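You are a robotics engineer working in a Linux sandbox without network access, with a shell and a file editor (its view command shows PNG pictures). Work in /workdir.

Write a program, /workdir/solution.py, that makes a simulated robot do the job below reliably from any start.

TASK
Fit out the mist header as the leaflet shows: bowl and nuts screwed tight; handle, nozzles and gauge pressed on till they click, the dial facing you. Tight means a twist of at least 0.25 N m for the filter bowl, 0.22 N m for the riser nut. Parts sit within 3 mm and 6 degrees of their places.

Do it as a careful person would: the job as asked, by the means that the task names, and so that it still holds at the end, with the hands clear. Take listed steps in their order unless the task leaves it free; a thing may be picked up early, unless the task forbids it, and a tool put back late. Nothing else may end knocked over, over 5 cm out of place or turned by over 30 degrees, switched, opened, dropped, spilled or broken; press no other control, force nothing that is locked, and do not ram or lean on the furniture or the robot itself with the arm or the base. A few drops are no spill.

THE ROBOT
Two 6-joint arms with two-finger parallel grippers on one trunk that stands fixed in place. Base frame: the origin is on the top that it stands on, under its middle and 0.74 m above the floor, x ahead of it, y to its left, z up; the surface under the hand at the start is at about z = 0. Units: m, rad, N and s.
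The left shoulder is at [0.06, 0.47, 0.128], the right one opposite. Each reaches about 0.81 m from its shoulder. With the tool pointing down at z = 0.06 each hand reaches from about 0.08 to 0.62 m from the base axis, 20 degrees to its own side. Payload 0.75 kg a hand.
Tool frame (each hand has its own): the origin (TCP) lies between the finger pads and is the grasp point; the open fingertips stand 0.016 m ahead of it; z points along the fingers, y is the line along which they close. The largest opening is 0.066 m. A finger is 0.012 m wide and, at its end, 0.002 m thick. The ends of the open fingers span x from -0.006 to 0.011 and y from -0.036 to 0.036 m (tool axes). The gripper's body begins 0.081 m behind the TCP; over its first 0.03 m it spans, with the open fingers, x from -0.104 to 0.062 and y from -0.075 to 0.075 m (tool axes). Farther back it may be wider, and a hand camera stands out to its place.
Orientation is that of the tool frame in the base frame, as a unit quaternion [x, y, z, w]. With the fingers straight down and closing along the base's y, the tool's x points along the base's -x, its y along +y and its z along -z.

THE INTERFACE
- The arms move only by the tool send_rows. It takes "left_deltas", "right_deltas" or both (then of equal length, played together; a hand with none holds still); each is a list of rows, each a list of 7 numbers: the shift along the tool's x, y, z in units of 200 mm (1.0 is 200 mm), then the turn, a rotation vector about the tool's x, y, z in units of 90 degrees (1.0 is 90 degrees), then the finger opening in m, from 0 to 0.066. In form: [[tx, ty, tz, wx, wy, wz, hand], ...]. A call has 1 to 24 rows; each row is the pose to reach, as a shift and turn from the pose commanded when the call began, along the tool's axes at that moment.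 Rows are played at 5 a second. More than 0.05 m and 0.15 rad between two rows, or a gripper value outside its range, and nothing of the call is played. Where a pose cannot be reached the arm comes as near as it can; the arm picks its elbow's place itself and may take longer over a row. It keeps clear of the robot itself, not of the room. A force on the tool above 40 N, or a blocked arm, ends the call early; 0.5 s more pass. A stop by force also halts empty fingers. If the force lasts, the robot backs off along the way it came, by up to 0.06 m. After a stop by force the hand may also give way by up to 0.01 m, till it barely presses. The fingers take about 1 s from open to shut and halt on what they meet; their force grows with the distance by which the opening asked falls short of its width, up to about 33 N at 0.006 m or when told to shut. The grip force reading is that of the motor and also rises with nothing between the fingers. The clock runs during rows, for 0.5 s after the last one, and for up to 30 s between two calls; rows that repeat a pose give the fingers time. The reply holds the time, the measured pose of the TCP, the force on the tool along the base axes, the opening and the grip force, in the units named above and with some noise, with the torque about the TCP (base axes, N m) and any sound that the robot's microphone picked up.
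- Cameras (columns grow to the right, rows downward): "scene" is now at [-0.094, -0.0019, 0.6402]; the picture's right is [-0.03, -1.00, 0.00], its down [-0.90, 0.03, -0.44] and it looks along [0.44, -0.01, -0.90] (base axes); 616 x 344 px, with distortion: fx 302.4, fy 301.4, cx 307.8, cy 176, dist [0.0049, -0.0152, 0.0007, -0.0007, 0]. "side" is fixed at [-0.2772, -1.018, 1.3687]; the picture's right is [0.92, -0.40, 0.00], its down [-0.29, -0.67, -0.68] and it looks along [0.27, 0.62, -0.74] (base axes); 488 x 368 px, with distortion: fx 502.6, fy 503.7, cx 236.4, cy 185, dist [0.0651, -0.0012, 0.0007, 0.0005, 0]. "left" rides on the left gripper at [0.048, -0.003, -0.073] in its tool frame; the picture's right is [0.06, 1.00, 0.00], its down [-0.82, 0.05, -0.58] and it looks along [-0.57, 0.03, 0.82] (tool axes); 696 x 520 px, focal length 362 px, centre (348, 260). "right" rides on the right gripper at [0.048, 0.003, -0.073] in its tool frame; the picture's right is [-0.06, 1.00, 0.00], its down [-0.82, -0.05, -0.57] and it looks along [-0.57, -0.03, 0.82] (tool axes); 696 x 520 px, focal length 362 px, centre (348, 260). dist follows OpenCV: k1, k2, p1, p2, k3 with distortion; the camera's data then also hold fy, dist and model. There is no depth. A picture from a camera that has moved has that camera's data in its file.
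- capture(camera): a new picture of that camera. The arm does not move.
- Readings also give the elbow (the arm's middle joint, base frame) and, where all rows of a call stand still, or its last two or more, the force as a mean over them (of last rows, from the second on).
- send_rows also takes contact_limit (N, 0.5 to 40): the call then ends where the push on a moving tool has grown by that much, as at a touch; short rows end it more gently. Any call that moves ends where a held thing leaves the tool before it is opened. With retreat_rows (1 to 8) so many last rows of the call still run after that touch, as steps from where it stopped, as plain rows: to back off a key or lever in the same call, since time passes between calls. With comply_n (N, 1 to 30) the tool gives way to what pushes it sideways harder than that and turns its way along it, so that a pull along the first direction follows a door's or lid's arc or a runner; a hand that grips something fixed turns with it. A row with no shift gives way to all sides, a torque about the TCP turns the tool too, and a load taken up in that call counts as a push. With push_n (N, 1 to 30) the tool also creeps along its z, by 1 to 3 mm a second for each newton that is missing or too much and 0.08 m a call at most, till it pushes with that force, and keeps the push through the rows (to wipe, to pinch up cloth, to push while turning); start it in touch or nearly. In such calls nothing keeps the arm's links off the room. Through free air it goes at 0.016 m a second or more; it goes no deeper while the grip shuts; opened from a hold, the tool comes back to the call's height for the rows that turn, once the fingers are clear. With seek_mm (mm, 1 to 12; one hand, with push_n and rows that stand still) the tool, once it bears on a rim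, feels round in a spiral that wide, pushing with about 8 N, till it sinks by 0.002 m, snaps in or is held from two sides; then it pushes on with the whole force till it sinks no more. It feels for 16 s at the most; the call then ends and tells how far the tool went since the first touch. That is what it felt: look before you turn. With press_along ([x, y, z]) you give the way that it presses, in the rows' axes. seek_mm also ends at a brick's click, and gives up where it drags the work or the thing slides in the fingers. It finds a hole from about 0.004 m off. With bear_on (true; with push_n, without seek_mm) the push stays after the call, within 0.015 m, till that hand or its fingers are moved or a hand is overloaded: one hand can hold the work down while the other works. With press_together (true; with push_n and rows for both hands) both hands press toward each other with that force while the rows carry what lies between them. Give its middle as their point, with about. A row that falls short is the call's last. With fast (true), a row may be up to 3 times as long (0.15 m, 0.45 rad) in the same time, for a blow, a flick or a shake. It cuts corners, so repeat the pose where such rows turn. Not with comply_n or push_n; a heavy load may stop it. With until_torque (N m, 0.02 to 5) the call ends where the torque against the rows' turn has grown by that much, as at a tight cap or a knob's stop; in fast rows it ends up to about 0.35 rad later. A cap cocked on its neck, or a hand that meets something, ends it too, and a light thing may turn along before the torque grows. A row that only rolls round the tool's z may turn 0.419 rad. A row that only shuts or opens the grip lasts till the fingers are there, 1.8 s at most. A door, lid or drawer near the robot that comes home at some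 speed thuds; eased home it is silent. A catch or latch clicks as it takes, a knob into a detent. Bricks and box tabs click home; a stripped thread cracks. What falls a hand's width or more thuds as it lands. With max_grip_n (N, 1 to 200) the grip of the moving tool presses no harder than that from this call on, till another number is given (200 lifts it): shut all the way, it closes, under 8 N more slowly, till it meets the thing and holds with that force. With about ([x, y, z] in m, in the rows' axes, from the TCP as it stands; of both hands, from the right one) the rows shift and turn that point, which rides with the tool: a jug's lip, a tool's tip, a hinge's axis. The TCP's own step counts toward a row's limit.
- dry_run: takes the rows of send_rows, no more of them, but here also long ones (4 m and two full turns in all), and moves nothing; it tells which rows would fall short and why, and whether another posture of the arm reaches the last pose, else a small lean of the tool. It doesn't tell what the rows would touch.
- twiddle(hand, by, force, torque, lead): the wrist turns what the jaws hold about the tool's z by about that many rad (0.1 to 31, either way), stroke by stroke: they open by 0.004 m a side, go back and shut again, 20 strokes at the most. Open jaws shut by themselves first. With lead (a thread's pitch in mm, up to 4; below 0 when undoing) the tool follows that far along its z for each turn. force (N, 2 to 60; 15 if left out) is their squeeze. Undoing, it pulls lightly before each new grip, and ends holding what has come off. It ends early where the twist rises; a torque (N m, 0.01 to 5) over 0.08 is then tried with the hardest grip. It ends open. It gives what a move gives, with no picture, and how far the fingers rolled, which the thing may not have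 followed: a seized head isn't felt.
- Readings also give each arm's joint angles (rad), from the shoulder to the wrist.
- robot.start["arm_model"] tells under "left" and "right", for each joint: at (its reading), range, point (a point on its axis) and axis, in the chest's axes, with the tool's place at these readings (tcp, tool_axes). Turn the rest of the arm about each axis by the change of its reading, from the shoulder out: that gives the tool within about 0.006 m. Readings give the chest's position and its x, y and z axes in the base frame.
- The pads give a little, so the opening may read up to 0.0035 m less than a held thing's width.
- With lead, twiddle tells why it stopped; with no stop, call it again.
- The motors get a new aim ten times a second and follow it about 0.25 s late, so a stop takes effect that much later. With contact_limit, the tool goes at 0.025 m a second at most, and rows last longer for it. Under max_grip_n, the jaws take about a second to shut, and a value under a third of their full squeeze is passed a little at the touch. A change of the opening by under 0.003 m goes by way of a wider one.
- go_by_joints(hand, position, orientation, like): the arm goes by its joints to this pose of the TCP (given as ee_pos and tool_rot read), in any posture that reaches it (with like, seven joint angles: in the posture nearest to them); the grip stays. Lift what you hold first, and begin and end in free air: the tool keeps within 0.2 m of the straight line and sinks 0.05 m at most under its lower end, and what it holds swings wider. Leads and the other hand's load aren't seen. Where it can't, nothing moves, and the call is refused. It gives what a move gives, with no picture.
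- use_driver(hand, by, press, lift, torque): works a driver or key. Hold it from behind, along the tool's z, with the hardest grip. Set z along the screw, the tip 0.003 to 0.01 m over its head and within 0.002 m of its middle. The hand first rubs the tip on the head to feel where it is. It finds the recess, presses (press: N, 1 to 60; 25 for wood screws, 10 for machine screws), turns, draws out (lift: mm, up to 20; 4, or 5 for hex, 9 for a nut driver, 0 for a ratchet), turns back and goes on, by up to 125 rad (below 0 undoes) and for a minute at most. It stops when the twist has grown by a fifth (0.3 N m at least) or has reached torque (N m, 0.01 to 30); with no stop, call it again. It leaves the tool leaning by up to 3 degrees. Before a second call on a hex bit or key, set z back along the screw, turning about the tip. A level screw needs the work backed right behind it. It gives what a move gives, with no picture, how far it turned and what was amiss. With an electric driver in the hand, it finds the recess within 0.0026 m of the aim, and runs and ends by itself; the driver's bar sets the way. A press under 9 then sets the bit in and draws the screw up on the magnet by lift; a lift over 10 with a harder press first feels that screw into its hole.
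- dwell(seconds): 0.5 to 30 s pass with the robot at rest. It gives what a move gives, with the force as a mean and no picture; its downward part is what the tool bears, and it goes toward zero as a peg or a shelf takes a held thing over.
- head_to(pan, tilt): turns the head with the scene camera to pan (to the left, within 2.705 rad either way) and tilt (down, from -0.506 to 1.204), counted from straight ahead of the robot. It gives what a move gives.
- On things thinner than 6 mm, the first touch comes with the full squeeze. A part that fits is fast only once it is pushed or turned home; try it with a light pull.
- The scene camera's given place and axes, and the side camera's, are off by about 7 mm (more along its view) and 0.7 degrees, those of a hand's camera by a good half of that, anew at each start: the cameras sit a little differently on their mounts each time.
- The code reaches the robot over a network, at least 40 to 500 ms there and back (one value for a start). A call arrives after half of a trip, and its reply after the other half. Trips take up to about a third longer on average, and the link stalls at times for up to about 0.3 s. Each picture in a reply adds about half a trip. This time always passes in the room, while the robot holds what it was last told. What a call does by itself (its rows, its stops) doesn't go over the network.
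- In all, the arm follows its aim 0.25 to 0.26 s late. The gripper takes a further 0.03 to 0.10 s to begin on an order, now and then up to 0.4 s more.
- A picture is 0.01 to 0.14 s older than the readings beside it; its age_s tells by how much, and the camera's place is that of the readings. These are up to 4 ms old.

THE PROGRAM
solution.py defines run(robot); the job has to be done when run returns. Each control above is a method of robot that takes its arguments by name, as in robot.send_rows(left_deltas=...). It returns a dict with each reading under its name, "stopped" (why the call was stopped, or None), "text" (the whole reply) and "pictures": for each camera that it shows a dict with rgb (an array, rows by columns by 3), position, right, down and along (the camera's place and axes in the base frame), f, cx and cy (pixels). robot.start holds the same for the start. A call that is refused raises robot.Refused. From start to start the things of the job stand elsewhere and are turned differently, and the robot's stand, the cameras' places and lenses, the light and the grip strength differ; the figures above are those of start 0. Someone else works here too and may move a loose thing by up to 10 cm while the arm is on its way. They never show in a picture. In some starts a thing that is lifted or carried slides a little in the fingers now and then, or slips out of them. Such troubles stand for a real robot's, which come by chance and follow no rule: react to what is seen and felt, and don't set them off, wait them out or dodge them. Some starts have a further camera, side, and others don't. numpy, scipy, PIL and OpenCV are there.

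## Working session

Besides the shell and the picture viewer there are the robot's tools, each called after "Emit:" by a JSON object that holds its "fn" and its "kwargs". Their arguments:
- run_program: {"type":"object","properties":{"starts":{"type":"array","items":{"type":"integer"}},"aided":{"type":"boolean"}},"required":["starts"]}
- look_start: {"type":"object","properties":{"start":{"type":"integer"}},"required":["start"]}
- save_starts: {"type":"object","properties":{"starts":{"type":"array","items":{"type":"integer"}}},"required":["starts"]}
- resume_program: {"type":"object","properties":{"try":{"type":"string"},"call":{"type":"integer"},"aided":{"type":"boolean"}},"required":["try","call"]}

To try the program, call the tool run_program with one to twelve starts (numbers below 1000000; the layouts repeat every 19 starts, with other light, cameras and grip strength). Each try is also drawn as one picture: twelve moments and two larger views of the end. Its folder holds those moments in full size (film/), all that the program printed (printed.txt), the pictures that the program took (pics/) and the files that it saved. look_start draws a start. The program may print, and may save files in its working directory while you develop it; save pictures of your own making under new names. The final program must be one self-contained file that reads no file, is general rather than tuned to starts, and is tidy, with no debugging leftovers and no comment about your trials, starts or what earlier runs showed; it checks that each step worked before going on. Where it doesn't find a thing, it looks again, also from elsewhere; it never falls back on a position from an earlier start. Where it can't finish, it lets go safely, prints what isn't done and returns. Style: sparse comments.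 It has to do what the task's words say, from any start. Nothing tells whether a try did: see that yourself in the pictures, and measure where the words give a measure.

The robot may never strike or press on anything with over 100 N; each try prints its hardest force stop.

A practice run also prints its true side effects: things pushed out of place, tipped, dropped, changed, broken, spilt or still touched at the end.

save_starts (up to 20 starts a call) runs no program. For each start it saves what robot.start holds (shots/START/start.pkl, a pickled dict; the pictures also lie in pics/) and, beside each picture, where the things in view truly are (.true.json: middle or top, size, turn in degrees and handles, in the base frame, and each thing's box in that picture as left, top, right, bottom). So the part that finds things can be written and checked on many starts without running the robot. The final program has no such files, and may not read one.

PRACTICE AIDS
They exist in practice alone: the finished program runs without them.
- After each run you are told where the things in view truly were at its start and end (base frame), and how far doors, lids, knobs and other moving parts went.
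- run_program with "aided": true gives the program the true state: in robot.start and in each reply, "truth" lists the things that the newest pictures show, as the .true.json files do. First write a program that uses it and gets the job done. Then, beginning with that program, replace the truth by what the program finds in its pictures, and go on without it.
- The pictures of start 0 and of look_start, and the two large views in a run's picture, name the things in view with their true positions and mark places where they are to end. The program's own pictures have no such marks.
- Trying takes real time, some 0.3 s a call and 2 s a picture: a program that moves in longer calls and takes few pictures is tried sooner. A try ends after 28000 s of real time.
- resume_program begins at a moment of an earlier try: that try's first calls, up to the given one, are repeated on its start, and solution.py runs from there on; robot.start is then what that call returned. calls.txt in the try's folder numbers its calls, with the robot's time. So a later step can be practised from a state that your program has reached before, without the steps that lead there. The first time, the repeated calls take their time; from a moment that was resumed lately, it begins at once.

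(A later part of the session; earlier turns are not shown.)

View /workdir/view/GAUGE.png

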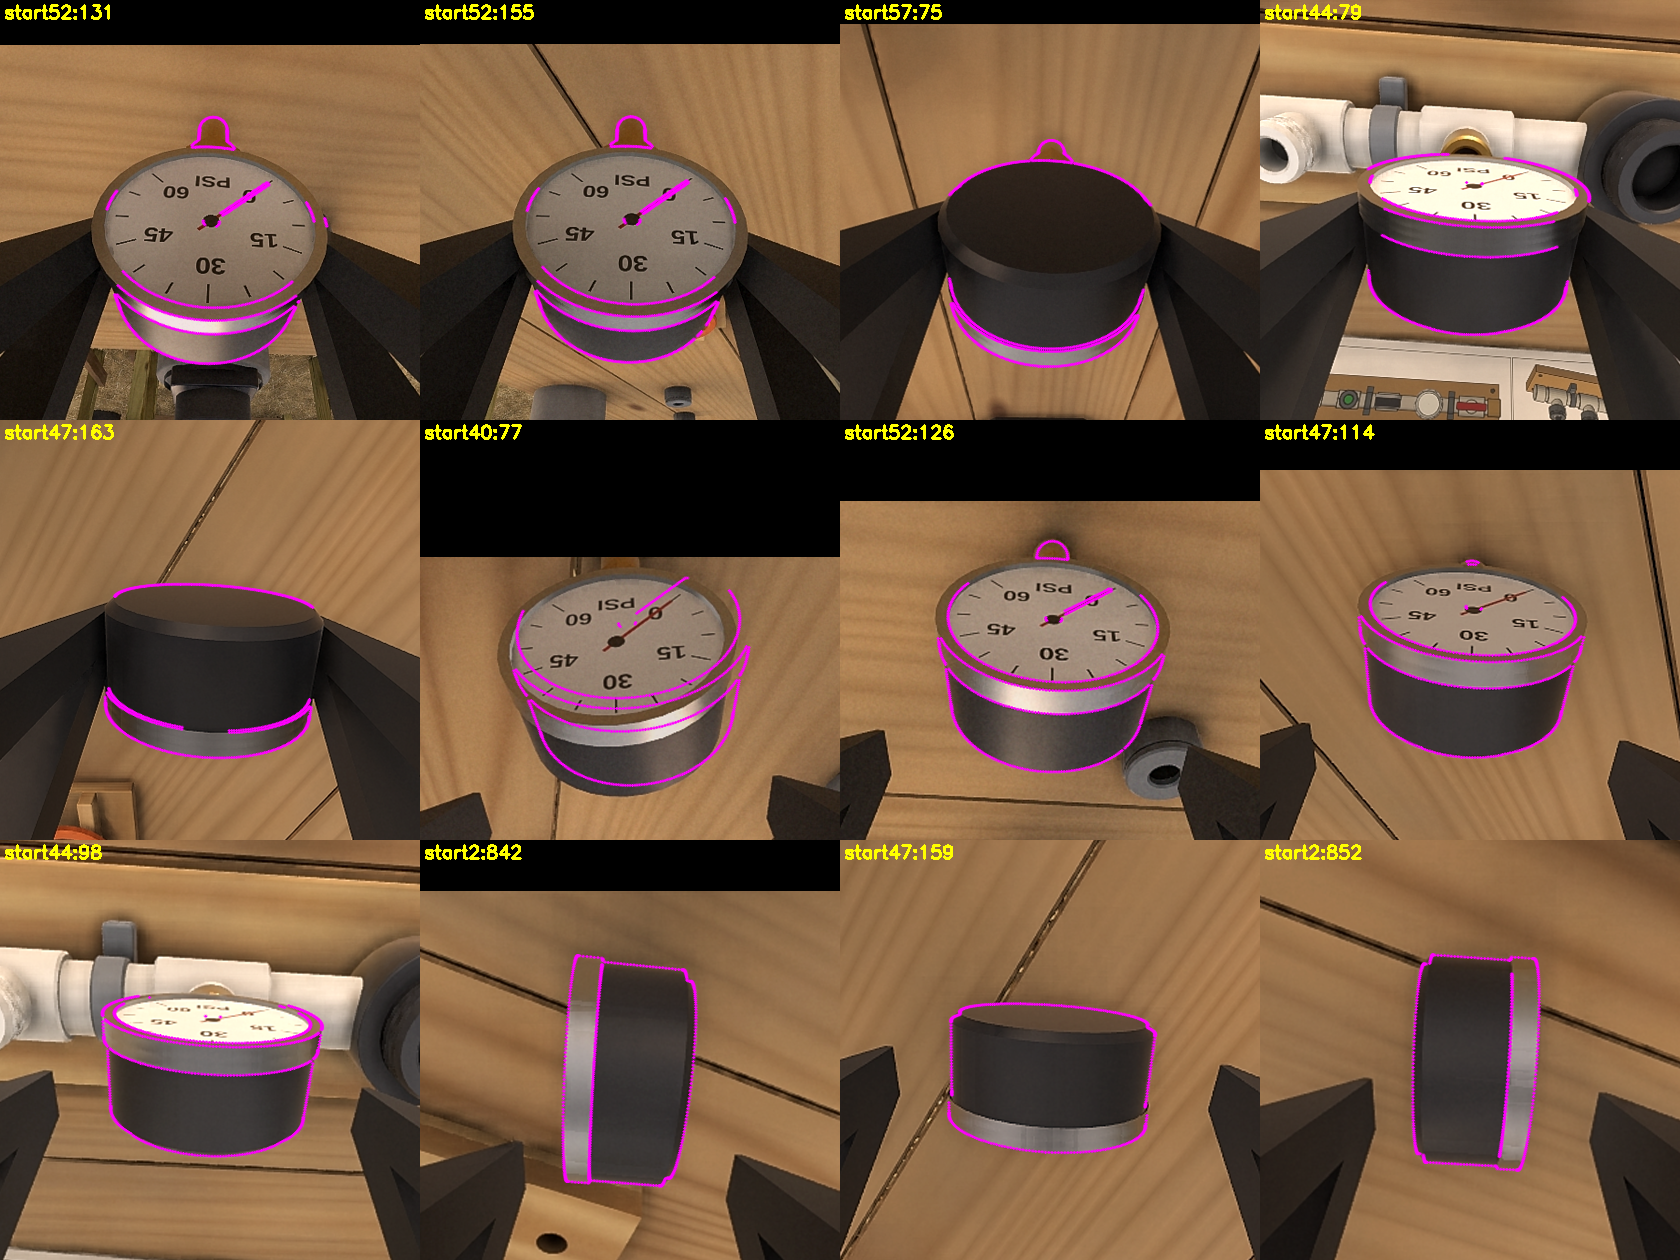

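```bash
cd /workdir && ls && cat mode && wc -l src/*.py && cat src/a_geom.py src/b_shape.py src/c_parts.py
```

```text
Hs.pkl
__pycache__
a.txt
b.txt
ba0.pkl
ba0.py
body.py
build.py
bundle.py
cal2.py
cal3.py
calfing.py
calfing2.py
calhdr.py
calhdr2.py
calparts.py
col.py
data.py
dev.py
exp1.py
exp2.py
fake.py
fing.pkl
fr.py
h.txt
hdr.pkl
hdrviews.pkl
hdrviews.py
kin.pkl
kin1.py
kin2.py
kin3.py
lag.py
lag2.py
lag3.py
lag4.py
lag5.py
lag6.py
lag7.py
lagrows.pkl
loads.py
mode
mont.py
partviews.pkl
partviews.py
pics
plan0.py
plan1.py
plot.py
proto.py
rec.py
runs
rv.py
shots
sol.py
solution.py
src
src_old
src_v1
src_v2
start0
surv.py
t1.py
t2.py
t3.py
t4.py
t5.py
t6.py
t7.py
t8.py
t9.py
truth.py
view
viz.py
only handle gauge
   91 src/a_geom.py
  161 src/b_shape.py
   85 src/c_parts.py
  159 src/d_view.py
   65 src/e_fit.py
   95 src/f_kin.py
   53 src/g_fingers.py
  123 src/h_find.py
  193 src/i_arm.py
  130 src/j_bench.py
  252 src/k_plan.py
  375 src/l_job.py
 1782 total
"""Fits out the mist header: seal, screen, bowl, risers, nuts, nozzles, handle and gauge."""
from functools import lru_cache, partial
from itertools import permutations, product, takewhile

import cv2
import numpy as np
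from scipy.spatial.transform import Rotation

MM = 1e-3
DEG = np.pi / 180
X, Y, Z = np.eye(3)
OPEN = 0.066


class Trouble(Exception):
    """A step went wrong."""


# ---------------------------------------------------------------- geometry

def pose(at=(0, 0, 0), turn=(0, 0, 0)):
    """A 4 x 4 pose from a place and a rotation matrix or rotation vector."""
    turn = np.asarray(turn, float)
    out = np.eye(4)
    out[:3, :3] = turn if turn.ndim == 2 else cv2.Rodrigues(turn)[0]
    out[:3, 3] = at
    return out


def inverse(frame):
    return pose(-frame[:3, :3].T @ frame[:3, 3], frame[:3, :3].T)


def carry(frame, points):
    return np.asarray(points, float) @ frame[:3, :3].T + frame[:3, 3]


def rotvec(frame):
    return Rotation.from_matrix(frame[:3, :3]).as_rotvec()


def unit(v):
    v = np.asarray(v, float)
    return v / np.maximum(np.linalg.norm(v, axis=-1, keepdims=True), 1e-12)


def norm(v):
    return np.linalg.norm(v, axis=-1)


def wrap(angle, period=2 * np.pi):
    return (angle + period / 2) % period - period / 2


def yaw_of(frame):
    return np.arctan2(frame[1, 0], frame[0, 0])


def upright(at, yaw=0.0):
    return pose(at, (0, 0, yaw))


def moved(frame, shift):
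    return pose(frame[:3, 3] + shift, frame[:3, :3])


def twist(shift, turn, about):
    """The motion that turns about a point and then shifts."""
    out = pose(turn=turn)
    out[:3, 3] = about - out[:3, :3] @ about + shift
    return out


def nudged(frame, step):
    return twist(step[:3], step[3:], frame[:3, 3]) @ frame


def gap(a, b):
    """The shift and turn from pose a to pose b, along the base axes."""
    return np.r_[b[:3, 3] - a[:3, 3], rotvec(b @ inverse(a))]


def between(a, b, share):
    step = rotvec(inverse(a) @ b) * share
    return pose(a[:3, 3] + share * (b[:3, 3] - a[:3, 3]), a[:3, :3] @ pose(turn=step)[:3, :3])


def cheapest(options, default=(np.inf, None)):
    return min(options, key=lambda option: option[0], default=default)


# ---------------------------------------------------------------- shapes

# Typical colours, in a light that shows the bench as "wood". No edge beside "any" is used.
COLOURS = {
    "wood": (158, 118, 78), "white": (185, 163, 144), "bore": (70, 66, 62),
    "black": (47, 40, 35), "hole": (15, 14, 13), "grey": (102, 94, 88),
    "slate": (72, 62, 54), "brass": (150, 108, 45), "screw": (62, 52, 42),
    "green": (58, 108, 52), "red": (150, 52, 42), "orange": (180, 92, 52),
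    "blue": (55, 70, 103), "mesh": (101, 88, 77), "glass": (120, 108, 96),
    "steel": (135, 122, 112), "any": (0, 0, 0),
}
PAINT = {name: i for i, name in enumerate(COLOURS)}
PALETTE = np.array(list(COLOURS.values()), np.float32)
ALONG_X = np.array([[0, 0, 1], [1, 0, 0], [0, 1, 0]], float)
ALONG_Y = np.array([[0, 1, 0], [0, 0, 1], [1, 0, 0]], float)


class Shape:
    """A set of cylinders and boxes; each has a frame, half sizes, and paints for side and ends."""

    def __init__(self, frames=(), halves=(), boxy=(), paints=()):
        self.frames = np.array(frames, float).reshape(-1, 4, 4)
        self.halves = np.array(halves, float).reshape(-1, 3)
        self.boxy = np.array(boxy, bool)
        self.paints = np.array(paints, int).reshape(-1, 2)

    def __len__(self):
        return len(self.boxy)

    def __add__(self, other):
        return Shape(*(np.concatenate(pair) for pair in zip(self.fields(), other.fields())))

    def fields(self):
        return self.frames, self.halves, self.boxy, self.paints

    def at(self, frame):
        return Shape(frame @ self.frames, self.halves, self.boxy, self.paints)

    def blank(self):
        return Shape(self.frames, self.halves, self.boxy, np.full_like(self.paints, PAINT["any"]))

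    def cast(self, origin, rays, shrink=0.0):
        """How far each ray goes till it hits, the paint there, and which solid that is."""
        turn = self.frames[:, :3, :3]
        o = np.einsum("nij,ni->nj", turn, origin - self.frames[:, :3, 3])[:, None]
        d = rays @ turn + 1e-12
        half = np.maximum(self.halves - shrink, 1e-6)[:, None]
        middle, reach = -o / d, np.abs(half / d)
        enter, leave = middle - reach, middle + reach
        a = d[..., 0] ** 2 + d[..., 1] ** 2
        b = d[..., 0] * o[..., 0] + d[..., 1] * o[..., 1]
        root = b * b - a * (o[..., 0] ** 2 + o[..., 1] ** 2 - half[..., 0] ** 2)
        chord = np.where(root > 0, np.sqrt(np.abs(root)) / a, -1.0)
        boxy = self.boxy[:, None]
        side_in = np.where(boxy, np.maximum(enter[..., 0], enter[..., 1]), -b / a - chord)
        side_out = np.where(boxy, np.minimum(leave[..., 0], leave[..., 1]), -b / a + chord)
        first = np.maximum(side_in, enter[..., 2])
        first[(first > np.minimum(side_out, leave[..., 2])) | (first < 0)] = np.inf
        solid, ray = first.argmin(0), np.arange(len(rays))
        depth = first[solid, ray]
        paint = self.paints[solid, (enter[solid, ray, 2] > side_in[solid, ray]).astype(int)]
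        return depth, np.where(np.isfinite(depth), paint, PAINT["wood"]), solid

    def edges(self, eye, step):
        """Points on all rims, corners and outlines as seen from eye, their tangents and solids."""
        points, tangents, solids = [], [], []
        for i, (frame, half, boxy, paints) in enumerate(zip(*self.fields())):
            if (paints == PAINT["any"]).all():
                continue
            p, t = box_edges(half, step) if boxy else cylinder_edges(
                half, carry(inverse(frame), eye), step)
            points.append(carry(frame, p))
            tangents.append(t @ frame[:3, :3].T)
            solids.append(np.full(len(p), i))
        return np.concatenate(points), np.concatenate(tangents), np.concatenate(solids)

    def cloud(self, step):
        """Points all over the surfaces, about step apart."""
        points = [np.zeros((0, 3))]
        for frame, half, boxy, _ in zip(*self.fields()):
            runs = [np.linspace(-1, 1, int(2 * h / step) + (2 if boxy or i == 2 else 3)) for i, h in enumerate(half)]
            grid = np.stack(np.meshgrid(*runs), -1).reshape(-1, 3)
            grid = grid[np.abs(grid).max(1) == 1]
            if not boxy:
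                grid[:, :2] = unit(grid[:, :2]) * np.abs(grid[:, :2]).max(1, keepdims=True)
            points.append(carry(frame, grid * half))
        return np.concatenate(points)

    def distances(self, points):
        """The distance from each solid to each point, below zero inside."""
        local = np.abs((points[None] - self.frames[:, None, :3, 3]) @ self.frames[:, :3, :3])
        out = local - self.halves[:, None]
        rounded = ~self.boxy
        out[rounded, :, 0] = norm(local[rounded, :, :2]) - self.halves[rounded, :1]
        out[rounded, :, 1] = -1.0
        return norm(np.maximum(out, 0)) + np.minimum(out.max(-1), 0)


def spread(half, step):
    count = max(int(2 * half / step), 1) if half > 0.4 * step else 0
    return (np.arange(count) + 0.5) / max(count, 1) * 2 * half - half


def box_edges(half, step):
    points, tangents = [], []
    for axis in np.eye(3):
        u, v = np.roll(axis, 1), np.roll(axis, 2)
        run = spread(half @ axis, step)[:, None] * axis
        for corner in (u + v, u - v, v - u, -u - v):
            points.append(run + corner * half)
            tangents.append(np.tile(axis, (len(run), 1)))
    return np.concatenate(points), np.concatenate(tangents)


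def cylinder_edges(half, eye, step):
    radius, _, height = half
    angle = np.linspace(0, 2 * np.pi, max(int(2 * np.pi * radius / step), 8), endpoint=False)
    ring = np.stack([np.cos(angle), np.sin(angle), 0 * angle], 1)
    ends = (height, -height) if height > 0.2 * MM else (height,)
    points = [ring * radius + end * Z for end in ends]
    tangents = [np.cross(Z, ring)] * len(ends)
    if norm(eye[:2]) > 1.02 * radius:
        run = spread(height, step)[:, None] * Z
        for side in (-1, 1):
            a = np.arctan2(eye[1], eye[0]) + side * np.arccos(radius / norm(eye[:2]))
            points.append(run + radius * np.array([np.cos(a), np.sin(a), 0]))
            tangents.append(np.tile(Z, (len(run), 1)))
    return np.concatenate(points), np.concatenate(tangents)


def solid(middle, turn, half, boxy, side, ends):
    return Shape([pose(np.array(middle) * MM, turn)], [np.array(half) * MM], [boxy],
                 [(PAINT[side], PAINT[ends or side])])


def post(radius, z0, z1, side, ends=None, x=0, y=0):
    """An upright cylinder; sizes in mm, as in the helpers below."""
    return solid((x, y, (z0 + z1) / 2), np.eye(3), (radius, radius, (z1 - z0) / 2), False, side, ends)


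def disc(radius, z, paint, x=0, y=0):
    return post(radius, z - 0.05, z + 0.05, paint, x=x, y=y)


def pipe(radius, x0, x1, z, side, ends=None):
    return solid(((x0 + x1) / 2, 0, z), ALONG_X, (radius, radius, (x1 - x0) / 2), False, side, ends)


def drum(radius, y0, y1, z, side, ends=None):
    return solid((0, (y0 + y1) / 2, z), ALONG_Y, (radius, radius, (y1 - y0) / 2), False, side, ends)


def block(low, high, side, ends=None):
    low, high = np.array(low, float), np.array(high, float)
    return solid((low + high) / 2, np.eye(3), (high - low) / 2, True, side, ends)


def joined(shapes):
    return sum(shapes, Shape())


# ---------------------------------------------------------------- the header and its parts

# The header's frame: origin on the bench under its middle, x along the pipe, y away from the robot.
VALVE_X, FILTER_X, GAUGE_X, STUB_XS, PIPE_Z = -190, -105, -25, (50, 120, 190), 42


def header_shape():
    solids = [
        block((-245, -45, 0), (245, 45, 18), "wood"), pipe(13.75, -222, 219, PIPE_Z, "white"),
        pipe(16.15, -247.5, -222, PIPE_Z, "brass"), pipe(16.65, 216.8, 237.8, PIPE_Z, "white"),
        pipe(19.2, VALVE_X - 25.2, VALVE_X + 25.2, PIPE_Z, "white"),
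        post(12.75, PIPE_Z, 66.4, "white", x=VALVE_X),
        block((VALVE_X - 4, -2.8, 66.4), (VALVE_X + 4, 2.8, 78.5), "brass"),
        post(26.6, 18, 40, "any", x=FILTER_X), post(27.65, 40, 63.7, "black", x=FILTER_X),
        post(20.2, 63.7, 79.4, "black", x=FILTER_X), post(19.75, 63.7, 81.4, "black", x=FILTER_X),
        disc(13.4, 81.4, "hole", x=FILTER_X), post(12.3, PIPE_Z, 60.2, "white", x=GAUGE_X),
        post(10.8, 60.2, 75.5, "brass", x=GAUGE_X), disc(6.6, 75.5, "bore", x=GAUGE_X)]
    solids += [pipe(16.7, x - 20.1, x + 20.1, PIPE_Z, "white") for x in (GAUGE_X, *STUB_XS)]
    for x in STUB_XS:
        solids += [post(12.1, PIPE_Z, 76.3, "white", x=x), post(11.45, PIPE_Z, 79.55, "white", x=x),
                   disc(6.4, 79.55, "bore", x=x)]
    for x in (-149, 12, 155):
        solids += [pipe(15.2, x - 5.8, x + 5.8, PIPE_Z, "grey"),
                   block((x - 5.1, -25.4, 18), (x + 5.1, 25.4, 29.4), "slate")]
    solids += [disc(3.95, 18.3, "screw", x, y) for x in (-232.1, 232.1) for y in (-32.1, 32.1)]
    return joined(solids)


HEADER = header_shape()


class Kind:
    """A kind of part. Its frame has the origin under its foot and z up, as it is fitted.

    The fingers take it width wide at the height grip, with the point that lies ahead of the TCP.
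    It waits with its foot at the height stand. On the header its foot comes to the first edge at
    the height mouth, and slides freely till it is travel short of its seat. All in mm.
    """

    def __init__(self, name, solids, width, grip, ahead, mouth, seat, travel=0, stand=0,
                 clicks=False, tight=0.0, period=0.0, yaws=(0,), play=16):
        self.name, self.shape = name, joined(solids)
        self.clicks, self.tight, self.period, self.yaws = clicks, tight, period, np.array(yaws) * DEG
        self.width, self.grip, self.ahead, self.mouth, self.seat, self.travel, self.stand = np.array(
            [width, grip, ahead, mouth, seat, travel, stand]) * MM
        self.cloud = self.shape.cloud(12 * MM)
        self.height, self.radius = self.cloud[:, 2].max(), norm(self.cloud[:, :2]).max()
        self.opening = min(self.width + play * MM, OPEN)
        self.clearing = self.height - self.grip - self.ahead + 24 * MM
        self.entry = self.mouth - self.seat


SEAL = Kind("seal", [post(26.95, 1.7, 4.3, "orange"), disc(21, 4.3, "wood")],
            width=54, grip=2.5, ahead=13.5, mouth=81.4, seat=63.7, travel=4, stand=18)
SCREEN = Kind("screen", [post(12.55, 1.5, 11.5, "blue"), post(12.05, 11.5, 69.1, "mesh"),
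                         post(12.55, 69.1, 77, "blue"), disc(9.3, 77, "hole")],
              width=25, grip=66, ahead=5, mouth=81.4, seat=64, travel=1)
BOWL = Kind("bowl", [post(26.85, 1.4, 24.6, "black"), post(24.5, 24.6, 76.4, "glass"),
                     post(21, 76.4, 84.6, "glass")],
            width=49, grip=50, ahead=5, mouth=142, seat=69, travel=10, tight=0.25)
RISER = Kind("riser", [post(5.9, 0, 14.9, "black"), post(11, 14.9, 17.8, "black"),
                       post(5.9, 17.8, 84.5, "black"), post(4.3, 84.5, 92.4, "black"),
                       post(3.05, 92.4, 95.2, "black")],
             width=12, grip=72, ahead=5, mouth=79.55, seat=66, travel=1, stand=8)
NUT = Kind("nut", [post(17.35, 1.6, 18, "grey"), post(16.9, 18, 19.4, "grey"), disc(6.6, 19.4, "hole")],
           width=35, grip=12, ahead=9, mouth=161, seat=69, travel=7.5, tight=0.22)
NOZZLE = Kind("nozzle", [post(9.33, 0.9, 18.6, "green"), post(1.6, 18.6, 29.7, "green"),
                         post(8.35, 29.7, 32.1, "green")],
              width=19, grip=12, ahead=8, mouth=161, seat=150.5, travel=7, clicks=True)
HANDLE = Kind("handle", [block((-29.7, -6.6, 1), (29.7, 6.6, 20), "red")],
              width=14, grip=13, ahead=10, mouth=78.5, seat=66, travel=6, clicks=True, period=np.pi)
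GAUGE = Kind("gauge", [drum(24.55, -7.6, 11.3, 55.3, "black"), drum(25, -13.3, -7.6, 55.3, "steel"),
                       drum(22.85, -13.4, -13.3, 55.3, "white"), post(5.1, 0, 15.8, "brass"),
                       post(8.2, 15.8, 24, "brass"), post(5, 24, 54, "brass")],
             width=50, grip=55.3, ahead=6, mouth=75.5, seat=60, travel=7, clicks=True, period=2 * np.pi,
             yaws=(90, -90), play=11)

# The leaflet's steps, in order: a kind of part and where along the pipe they go.
STEPS = {SEAL: [FILTER_X], SCREEN: [FILTER_X], BOWL: [FILTER_X], RISER: STUB_XS, NUT: STUB_XS,
         NOZZLE: STUB_XS, HANDLE: [VALVE_X], GAUGE: [GAUGE_X]}

# The leaflet leans back from the line of its foot. The robot's body is its mast and the arms' feet.
LEAFLET = block((-210, 0, 0), (210, 3, 297), "white").at(pose(turn=-26.8 * DEG * X))
BODY = joined([post(radius, 0, top, "any", x=60, y=y) for y in (470, -470) for radius, top in ((110, 15), (78, 160))]
              + [post(60, 0, 65, "any", x=-5), post(36, 50, 400, "any").at(pose(turn=-18 * DEG * Y))])
```

```bash
cd /workdir && cat src/d_view.py src/e_fit.py src/f_kin.py src/g_fingers.py
```

```text
# ---------------------------------------------------------------- pictures

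# Brightness counts for less than hue, since shading changes it.
TONES = np.array([[0.35, 0.35, 0.35], [1.0, 0.0, -1.0], [-0.7, 1.4, -0.7]], np.float32)


def hues(rgb):
    """Brightness, red over green and green over blue, as logarithms."""
    return np.log(rgb + 8) @ np.array([[0, 1, 0], [1, -1, 1], [0, 0, -1]], np.float32)


def nearness(seen, paint):
    typical = hues(PALETTE[paint])
    scatter = 0.055 + 0.13 * norm(typical[1:] - hues(PALETTE[0])[1:]) ** 2 + 0.04 * (typical[0] < 4.1)
    miss = (seen - typical) / np.array([0.28, scatter, 1.2 * scatter], np.float32)
    return (1 + np.einsum("...i,...i", miss, miss) / 10) ** -6


class View:
    """A picture without distortion, its colours scaled to the bench, and its camera's pose."""

    def __init__(self, picture, unsure=0):
        rgb, self.f, self.unsure = picture["rgb"], float(picture["f"]), unsure
        self.centre = np.array([picture["cx"], picture["cy"]], float) - 0.5
        if picture.get("dist") is not None:
            lens = [np.array([[self.f, 0, self.centre[0]], [0, fy, self.centre[1]], [0, 0, 1]])
                    for fy in (picture.get("fy", self.f), self.f)]
            rgb = cv2.undistort(rgb, lens[0], np.array(picture["dist"], float), None, lens[1])
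        axes = np.array([picture[k] for k in ("right", "down", "along")], float).T
        self.camera = pose(picture["position"], Rotation.from_matrix(axes).as_matrix())
        self.rgb = rgb.astype(np.float32) * self.gain(rgb)
        self.tones = self.rgb @ TONES.T
        self.free = np.ones(rgb.shape[:2], bool)
        self.blurs, self.likenesses = {}, {}

    @staticmethod
    def gain(rgb):
        r, g, b = (cv2.blur(rgb, (5, 5))[::4, ::4].reshape(-1, 3).astype(np.float32) + 1).T
        woody = (r > 60) & (r > 1.15 * g) & (r < 1.7 * g) & (g > 1.15 * b) & (g < 2.1 * b)
        if woody.mean() < 0.03:
            return np.ones(3, np.float32)
        return PALETTE[PAINT["wood"]] / np.median([r[woody], g[woody], b[woody]], axis=1)

    @property
    def eye(self):
        return self.camera[:3, 3]

    def project(self, points):
        local = carry(inverse(self.camera), points)
        return self.centre + self.f * local[..., :2] / np.maximum(local[..., 2:], 1e-3)

    def rays(self, pixels):
        flat = (np.asarray(pixels, float) - self.centre) / self.f
        return unit(np.concatenate([flat, np.ones_like(flat[..., :1])], -1)) @ self.camera[:3, :3].T

    def on_level(self, pixels, z):
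        rays = self.rays(pixels)
        return self.eye + rays * (z - self.eye[2]) / np.minimum(rays[..., 2:], -0.02)

    def shows(self, pixels, border=3):
        rows, columns = self.free.shape
        u, v = np.round(np.moveaxis(np.clip(pixels, -9, 9999), -1, 0)).astype(int)
        inside = (u >= border) & (u < columns - border) & (v >= border) & (v < rows - border)
        return inside & self.free[np.clip(v, 0, rows - 1), np.clip(u, 0, columns - 1)]

    def sample(self, pixels, blur):
        if blur not in self.blurs:
            self.blurs[blur] = cv2.GaussianBlur(self.tones, (0, 0), blur)
        pixels = pixels.astype(np.float32)
        return cv2.remap(self.blurs[blur], pixels[..., 0], pixels[..., 1], cv2.INTER_LINEAR,
                         borderMode=cv2.BORDER_REPLICATE)

    def likeness(self, paint):
        """For each pixel, how much it looks like this paint rather than the bench, from 0 to 1."""
        if not self.likenesses:
            self.likenesses["hues"] = hues(cv2.GaussianBlur(self.rgb, (0, 0), 0.6))
        if paint not in self.likenesses:
            own, wood = (nearness(self.likenesses["hues"], p) for p in (paint, PAINT["wood"]))
            self.likenesses[paint] = own / (own + wood * (paint != PAINT["wood"]) + 0.03)
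        return self.likenesses[paint]


class Outline:
    """Points on the edges that a shape should show, with the change of colour across each."""

    def __init__(self, points, tangents, change):
        self.points, self.tangents, self.change = points, tangents, change

    def __len__(self):
        return len(self.points)

    def at(self, frame):
        return Outline(carry(frame, self.points), self.tangents @ frame[:3, :3].T, self.change)

    def only(self, keep):
        return Outline(self.points[keep], self.tangents[keep], self.change[keep])

    def flat(self, view):
        pixels = view.project(self.points)
        along = unit(view.project(self.points + 1e-4 * self.tangents) - pixels)
        return pixels, along[:, ::-1] * (1, -1)


def outline(view, shape, around=Shape(), spacing=4.0):
    """The visible edges of shape, among the things around it."""
    step = spacing * norm(shape.frames[:, :3, 3] - view.eye).min() / view.f
    points, tangents, solids = shape.edges(view.eye, step)
    line = Outline(points, tangents, np.zeros((len(points), 3)))
    keep = view.shows(view.project(points))
    line, solids, world = line.only(keep), solids[keep], shape + around
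    if len(line):
        away = line.points - view.eye
        keep = world.cast(view.eye, unit(away), 0.1 * MM)[0] > norm(away) - 0.3 * MM
        line, solids = line.only(keep), solids[keep]
    if len(line):
        pixels, normals = line.flat(view)
        hits = [world.cast(view.eye, view.rays(pixels + normals * k)) for k in (-2, -0.3, 0.3, 2)]
        far_a, a, b, far_b = (hit[1] for hit in hits)
        line.change = (PALETTE[b] - PALETTE[a]) @ TONES.T
        keep = (a == far_a) & (b == far_b) & (a != PAINT["any"]) & (b != PAINT["any"])
        keep &= (norm(line.change) > 15) & ((hits[1][2] == solids) | (hits[2][2] == solids))
        line = line.only(keep)
    return line


def find_edges(view, line, reach):
    """Across each point: how far off the best edge of the right kind lies, and how clear it is."""
    pixels, normals = line.flat(view)
    offsets = np.arange(-reach - 1.5, reach + 1.6, 0.5)
    spots = pixels[:, None] + normals[:, None] * offsets[:, None]
    along = normals[:, None, ::-1] * (1, -1)
    colour = sum(view.sample(spots + k * along, 0.7) for k in (-1.2, 0, 1.2)) / 3
    slope = (colour[:, 4:] - colour[:, :-4]) / 2
    size = norm(line.change)[:, None]
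    rise = np.einsum("nkc,nc->nk", slope, line.change / size)
    fitting = np.clip(rise / (norm(slope) + 1e-3), 0, 1) ** 2
    strength = np.minimum(rise / (0.2 * size), 1.0) * fitting
    offsets = offsets[2:-2]
    peak = np.zeros(rise.shape, bool)
    peak[:, 1:-1] = (rise[:, 1:-1] >= rise[:, :-2]) & (rise[:, 1:-1] > rise[:, 2:])
    worth = np.where(peak, strength * np.exp(-0.5 * (offsets / reach) ** 2), 0)
    worth[~view.shows(spots[:, 2:-2], 1)] = 0
    best, n = np.clip(worth.argmax(1), 1, len(offsets) - 2), np.arange(len(line))
    before, top, after = (rise[n, best + k] for k in (-1, 0, 1))
    fine = np.clip(0.5 * (before - after) / np.minimum(before - 2 * top + after, -1e-6), -1, 1)
    clear = np.where(worth[n, best] > 0.1, strength[n, best], 0)
    return offsets[best] + 0.5 * fine, clear


def slopes(view, line, about):
    """How each edge point moves across its edge, per shift and per turn about a point."""
    _, normals = line.flat(view)
    local = carry(inverse(view.camera), line.points)
    depth = local[:, 2:]
    push = np.hstack([normals, -(normals * local[:, :2]).sum(1, keepdims=True) / depth])
    push = (view.f * push / depth) @ view.camera[:3, :3].T
    return np.hstack([push, np.cross(line.points - about, push)])


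def slide(view, line, reach):
    """The shift in the picture, up to reach pixels, that lays the outline best on edges."""
    step = 2.0 if reach > 12 else 1.0
    line = line.only(slice(None, None, len(line) // 250 + 1))
    pixels, normals = line.flat(view)
    run = np.arange(-reach, reach + 0.1, step)
    shifts = np.stack(np.meshgrid(run, run), -1).reshape(-1, 2)
    spots = pixels[:, None] + shifts
    across = 1.2 * step * normals[:, None]
    change = view.sample(spots + across, 0.7 * step) - view.sample(spots - across, 0.7 * step)
    size = norm(line.change)[:, None]
    rise = np.einsum("nkc,nc->nk", change, line.change / size)
    worth = np.clip(rise / (0.5 * size), 0, 1) * (rise / (norm(change) + 1e-3)) ** 4
    worth = np.where(view.shows(spots), worth, 0.2).mean(0)
    worth *= 1 - 0.15 * (norm(shifts) / reach) ** 2
    return shifts[worth.argmax()]


class Fit:
    """A pose fitted to a picture; share is the part of the outline that lies on edges."""

    def __init__(self, frame, share=0.0, count=0, weight=None):
        self.frame, self.share, self.count, self.weight = frame, share, count, weight

    def good(self, share=0.55, count=25):
        return self.share >= share and self.count >= count


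def doubt(frame, shift, turn):
    """The weight of a guess that is good to so many mm and degrees along a frame's axes."""
    axes = np.kron(np.eye(2), frame[:3, :3])
    sigma = np.r_[np.ones(3) * shift * MM, np.ones(3) * turn * DEG]
    return axes @ np.diag(sigma ** -2) @ axes.T


def fit(view, trace, guess, weight, about=None, search=0, reaches=(6, 4, 2.5, 2)):
    """Moves a pose till the outline trace(pose) lies on the picture's edges.

    The guess holds it back with weight, as a shift and a turn about the point about.
    """
    about = guess[:3, 3] if about is None else about
    pivot = carry(inverse(guess), about)
    frame, seen = guess, np.zeros((6, 6))
    for reach in (None,) * bool(search) + tuple(reaches):
        line = trace(frame)
        if len(line) < 8:
            return Fit(guess)
        if reach is None:
            offset = line.flat(view)[1] @ slide(view, line, search)
            clear, scale = np.ones(len(line)), 1e3
        else:
            (offset, clear), scale = find_edges(view, line, reach), 0.25 * reach + 0.2
        at = carry(frame, pivot)
        slope, step = slopes(view, line, at), np.zeros(6)
        strain = np.r_[at - about, rotvec(frame @ inverse(guess))]
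        for soft in (3, 2, 1.5, 1, 1):
            trust = clear / (1 + ((offset - slope @ step) / (soft * scale)) ** 2) ** 2
            trust = trust / (max(scale, 1.0) if reach else 4.0) ** 2
            seen = slope.T @ (slope * trust[:, None])
            step = np.linalg.solve(seen + weight, slope.T @ (trust * offset) - weight @ strain)
        frame = twist(step[:3], step[3:], at) @ frame
    on_edge = (np.abs(offset - slope @ step) < 1.2) & (clear > 0.25)
    return Fit(frame, on_edge.mean(), int(on_edge.sum()), seen)


# ---------------------------------------------------------------- kinematics

class Chain:
    """One arm: waist, shoulder, elbow and a wrist whose axes meet. At zero it points straight up."""

    def __init__(self, model, chest):
        self.used = [i for i, axis in enumerate(model["axis"]) if norm(axis) > 0.5]
        points, axes, at, limits = (np.array(model[k])[self.used] for k in ("point", "axis", "at", "range"))
        upper, fore, hand = points[2] - points[1], points[4] - points[2], model["tcp"] - points[4]
        lean = np.arctan2(upper @ np.cross(axes[1], Z), upper[2]) - at[1]
        self.signs = np.sign([axes[0] @ Z, 1, 1, axes[3] @ fore, 1, axes[5] @ hand])
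        self.zero = np.array([0, lean, -lean, 0, 0, 0])
        self.limits = np.sort(limits.T * self.signs + self.zero, axis=0)
        self.shoulder = points[1] + chest
        self.upper, self.fore, self.hand = norm(upper), norm(fore), norm(hand)

    def from_reading(self, angles):
        return np.array(angles)[self.used] * self.signs + self.zero

    def to_reading(self, joints):
        angles = np.zeros(7)
        angles[self.used] = (joints - self.zero) * self.signs
        return angles.tolist()

    def jacobian(self, joints):
        """The tool's pose, and how it shifts and turns with each joint."""
        frame, points, axes = pose(self.shoulder), [], []
        lengths = (0, self.upper, self.fore, 0, self.hand, 0)
        for axis, angle, length in zip((Z, Y, Y, Z, Y, Z), joints, lengths):
            points.append(frame[:3, 3])
            axes.append(frame[:3, :3] @ axis)
            frame = frame @ pose(turn=axis * angle) @ pose(Z * length)
        return frame, np.vstack([np.cross(axes, frame[:3, 3] - points).T, np.transpose(axes)])

    def forward(self, joints):
        return self.jacobian(joints)[0]

    def wrist(self, tool):
        return tool[:3, 3] - self.hand * tool[:3, 2] - self.shoulder

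    def solve(self, tool, spare=0.0):
        """The joint angles for a pose; None unless all lie spare rad within their limits."""
        x, y, z = wrist = self.wrist(tool)
        cosine = (wrist @ wrist - self.upper ** 2 - self.fore ** 2) / (2 * self.upper * self.fore)
        if abs(cosine) > np.cos(0.06 + 1.5 * spare):
            return None
        waist, elbow = np.arctan2(y, x), np.arccos(cosine)
        shoulder = np.arctan2(np.hypot(x, y), z) - np.arctan2(
            self.fore * np.sin(elbow), self.upper + self.fore * cosine)
        turn = (inverse(pose(turn=Z * waist) @ pose(turn=Y * (shoulder + elbow))) @ tool)[:3, :3]
        joints = np.array([waist, shoulder, elbow, np.arctan2(turn[1, 2], turn[0, 2]),
                           np.arccos(np.clip(turn[2, 2], -1, 1)), np.arctan2(turn[2, 1], -turn[2, 0])])
        inside = (joints > self.limits[0] + spare) & (joints < self.limits[1] - spare)
        return joints if inside.all() else None


class Misreading:
    """How far the tool truly lies from its reading, learnt from pictures of the header.

    The unknowns are offsets of the joints, of the arm's foot and of the tool. What they
    leave unexplained in the latest picture is added near that posture.
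    """

    def __init__(self, chain):
        self.chain = chain
        sigma = np.r_[np.array([1.0, 0.5, 0.7, 2.5, 2.5, 2.5]) * DEG, 10 * MM, 10 * MM, 4 * MM,
                      np.full(3, 1.5 * MM), np.full(2, 0.4 * DEG)]
        self.offsets, self.spread = np.zeros(len(sigma)), np.diag(sigma ** 2)
        self.rest = np.linalg.inv(doubt(np.eye(4), 0.9, 0.25))
        self.latest, self.left_over = np.zeros(6), np.zeros(6)

    def terms(self, joints):
        tool, jacobian = self.chain.jacobian(joints)
        axes = np.kron(np.eye(2), tool[:3, :3])
        return np.hstack([jacobian, np.eye(6)[:, :3], axes[:, :5]])

    def error(self, joints):
        near = np.exp(-(norm(joints - self.latest) / 0.8) ** 4)
        return self.terms(joints) @ self.offsets + near * self.left_over

    def weight(self, joints):
        terms = self.terms(joints)
        return np.linalg.inv(terms @ self.spread @ terms.T + 2 * self.rest)

    def learn(self, joints, error, weight):
        terms = self.terms(joints)
        noise = self.rest + np.linalg.inv(weight + doubt(np.eye(4), 100, 30))
        if norm(joints - self.latest) < 0.15:
            noise = 10 * noise
        gain = self.spread @ terms.T @ np.linalg.inv(terms @ self.spread @ terms.T + noise)
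        self.offsets = self.offsets + gain @ (error - terms @ self.offsets)
        self.spread = self.spread - gain @ terms @ self.spread
        self.latest, self.left_over = joints, error - terms @ self.offsets


# ---------------------------------------------------------------- the fingers in the hand camera

# Corners of one finger's outline in mm, in tool axes; y counts from its pad.
TIP_NEAR, TIP_FAR = np.array([8.92, 0.18, 16.68]), np.array([-1.13, -0.14, 15.91])
BACK_NEAR, BACK_FAR = np.array([14.74, 15.57, -15.0]), np.array([-19.93, 5.12, -35.0])
FINGER = np.array([TIP_NEAR, (18.4, 25.2, -35), (18.4, 70, -35), (10, 70, -65),
                   (-27.3, 7.2, -55.4), TIP_FAR])


def finger_points(points, opening, side):
    return (points * MM + Y * opening / 2) * (1, side, 1)


def finger_outline(opening):
    points, tangents = [], []
    for side in (1, -1):
        for a, b, run in ((BACK_NEAR, TIP_NEAR, np.linspace(0, 0.95, 40)),
                          (TIP_NEAR, TIP_FAR, np.linspace(0.15, 0.85, 8)),
                          (TIP_FAR, BACK_FAR, np.linspace(0.04, 1, 40))):
            points.append(finger_points(a + run[:, None] * (b - a), opening, side))
            tangents.append(np.tile(unit(b - a) * (side, 1, side), (len(run), 1)))
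    change = (PALETTE[PAINT["black"]] - PALETTE[PAINT["wood"]]) @ TONES.T
    points = np.vstack(points)
    return Outline(points, np.vstack(tangents), np.tile(change, (len(points), 1)))


def hide_fingers(view, tool, opening):
    mask = np.zeros(view.free.shape, np.uint8)
    for side in (1, -1):
        corners = view.project(carry(tool, finger_points(FINGER, opening, side)))
        cv2.fillPoly(mask, [np.round(corners).astype(np.int32)], 1)
    view.free = cv2.dilate(mask, np.ones((7, 7), np.uint8)) == 0


def camera_mount(hand):
    """Where the hand camera is meant to sit, in the tool frame."""
    sin, cos = np.sin(34.85 * DEG), np.cos(34.85 * DEG)
    axes = np.array([[0, 1, 0], [-cos, 0, -sin], [-sin, 0, cos]]).T
    return pose(turn=Z * (-3.43 if hand == "left" else 3.43) * DEG) @ pose((0.048, 0, -0.073), axes)


def gripper(opening):
    """The gripper as boxes in the tool frame: five for its body, then those of the fingers."""
    boxes = [((-25, -78, -111), (30, 78, -81)), ((30, -14, -105), (62, 14, -69)),
             ((-106, -30, -160), (-45, 30, -105)), ((-30, -30, -230), (35, 30, -111)),
             ((-60, -30, -160), (-30, 30, -111))]
    pad = opening / MM / 2
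    for x0, x1, thick, z0, z1 in ((-27, 33, 32, -81, -40), (-20, 21, 25, -40, -25), (-15, 17, 18.5, -25, -12),
                                  (-10, 14, 13, -12, -2), (-7, 12, 9, -2, 7), (-4, 10.5, 5, 7, 16)):
        boxes += [((x0, pad, z0), (x1, pad + thick, z1)), ((x0, -pad - thick, z0), (x1, -pad, z1))]
    return joined(block(low, high, "any") for low, high in boxes)
```

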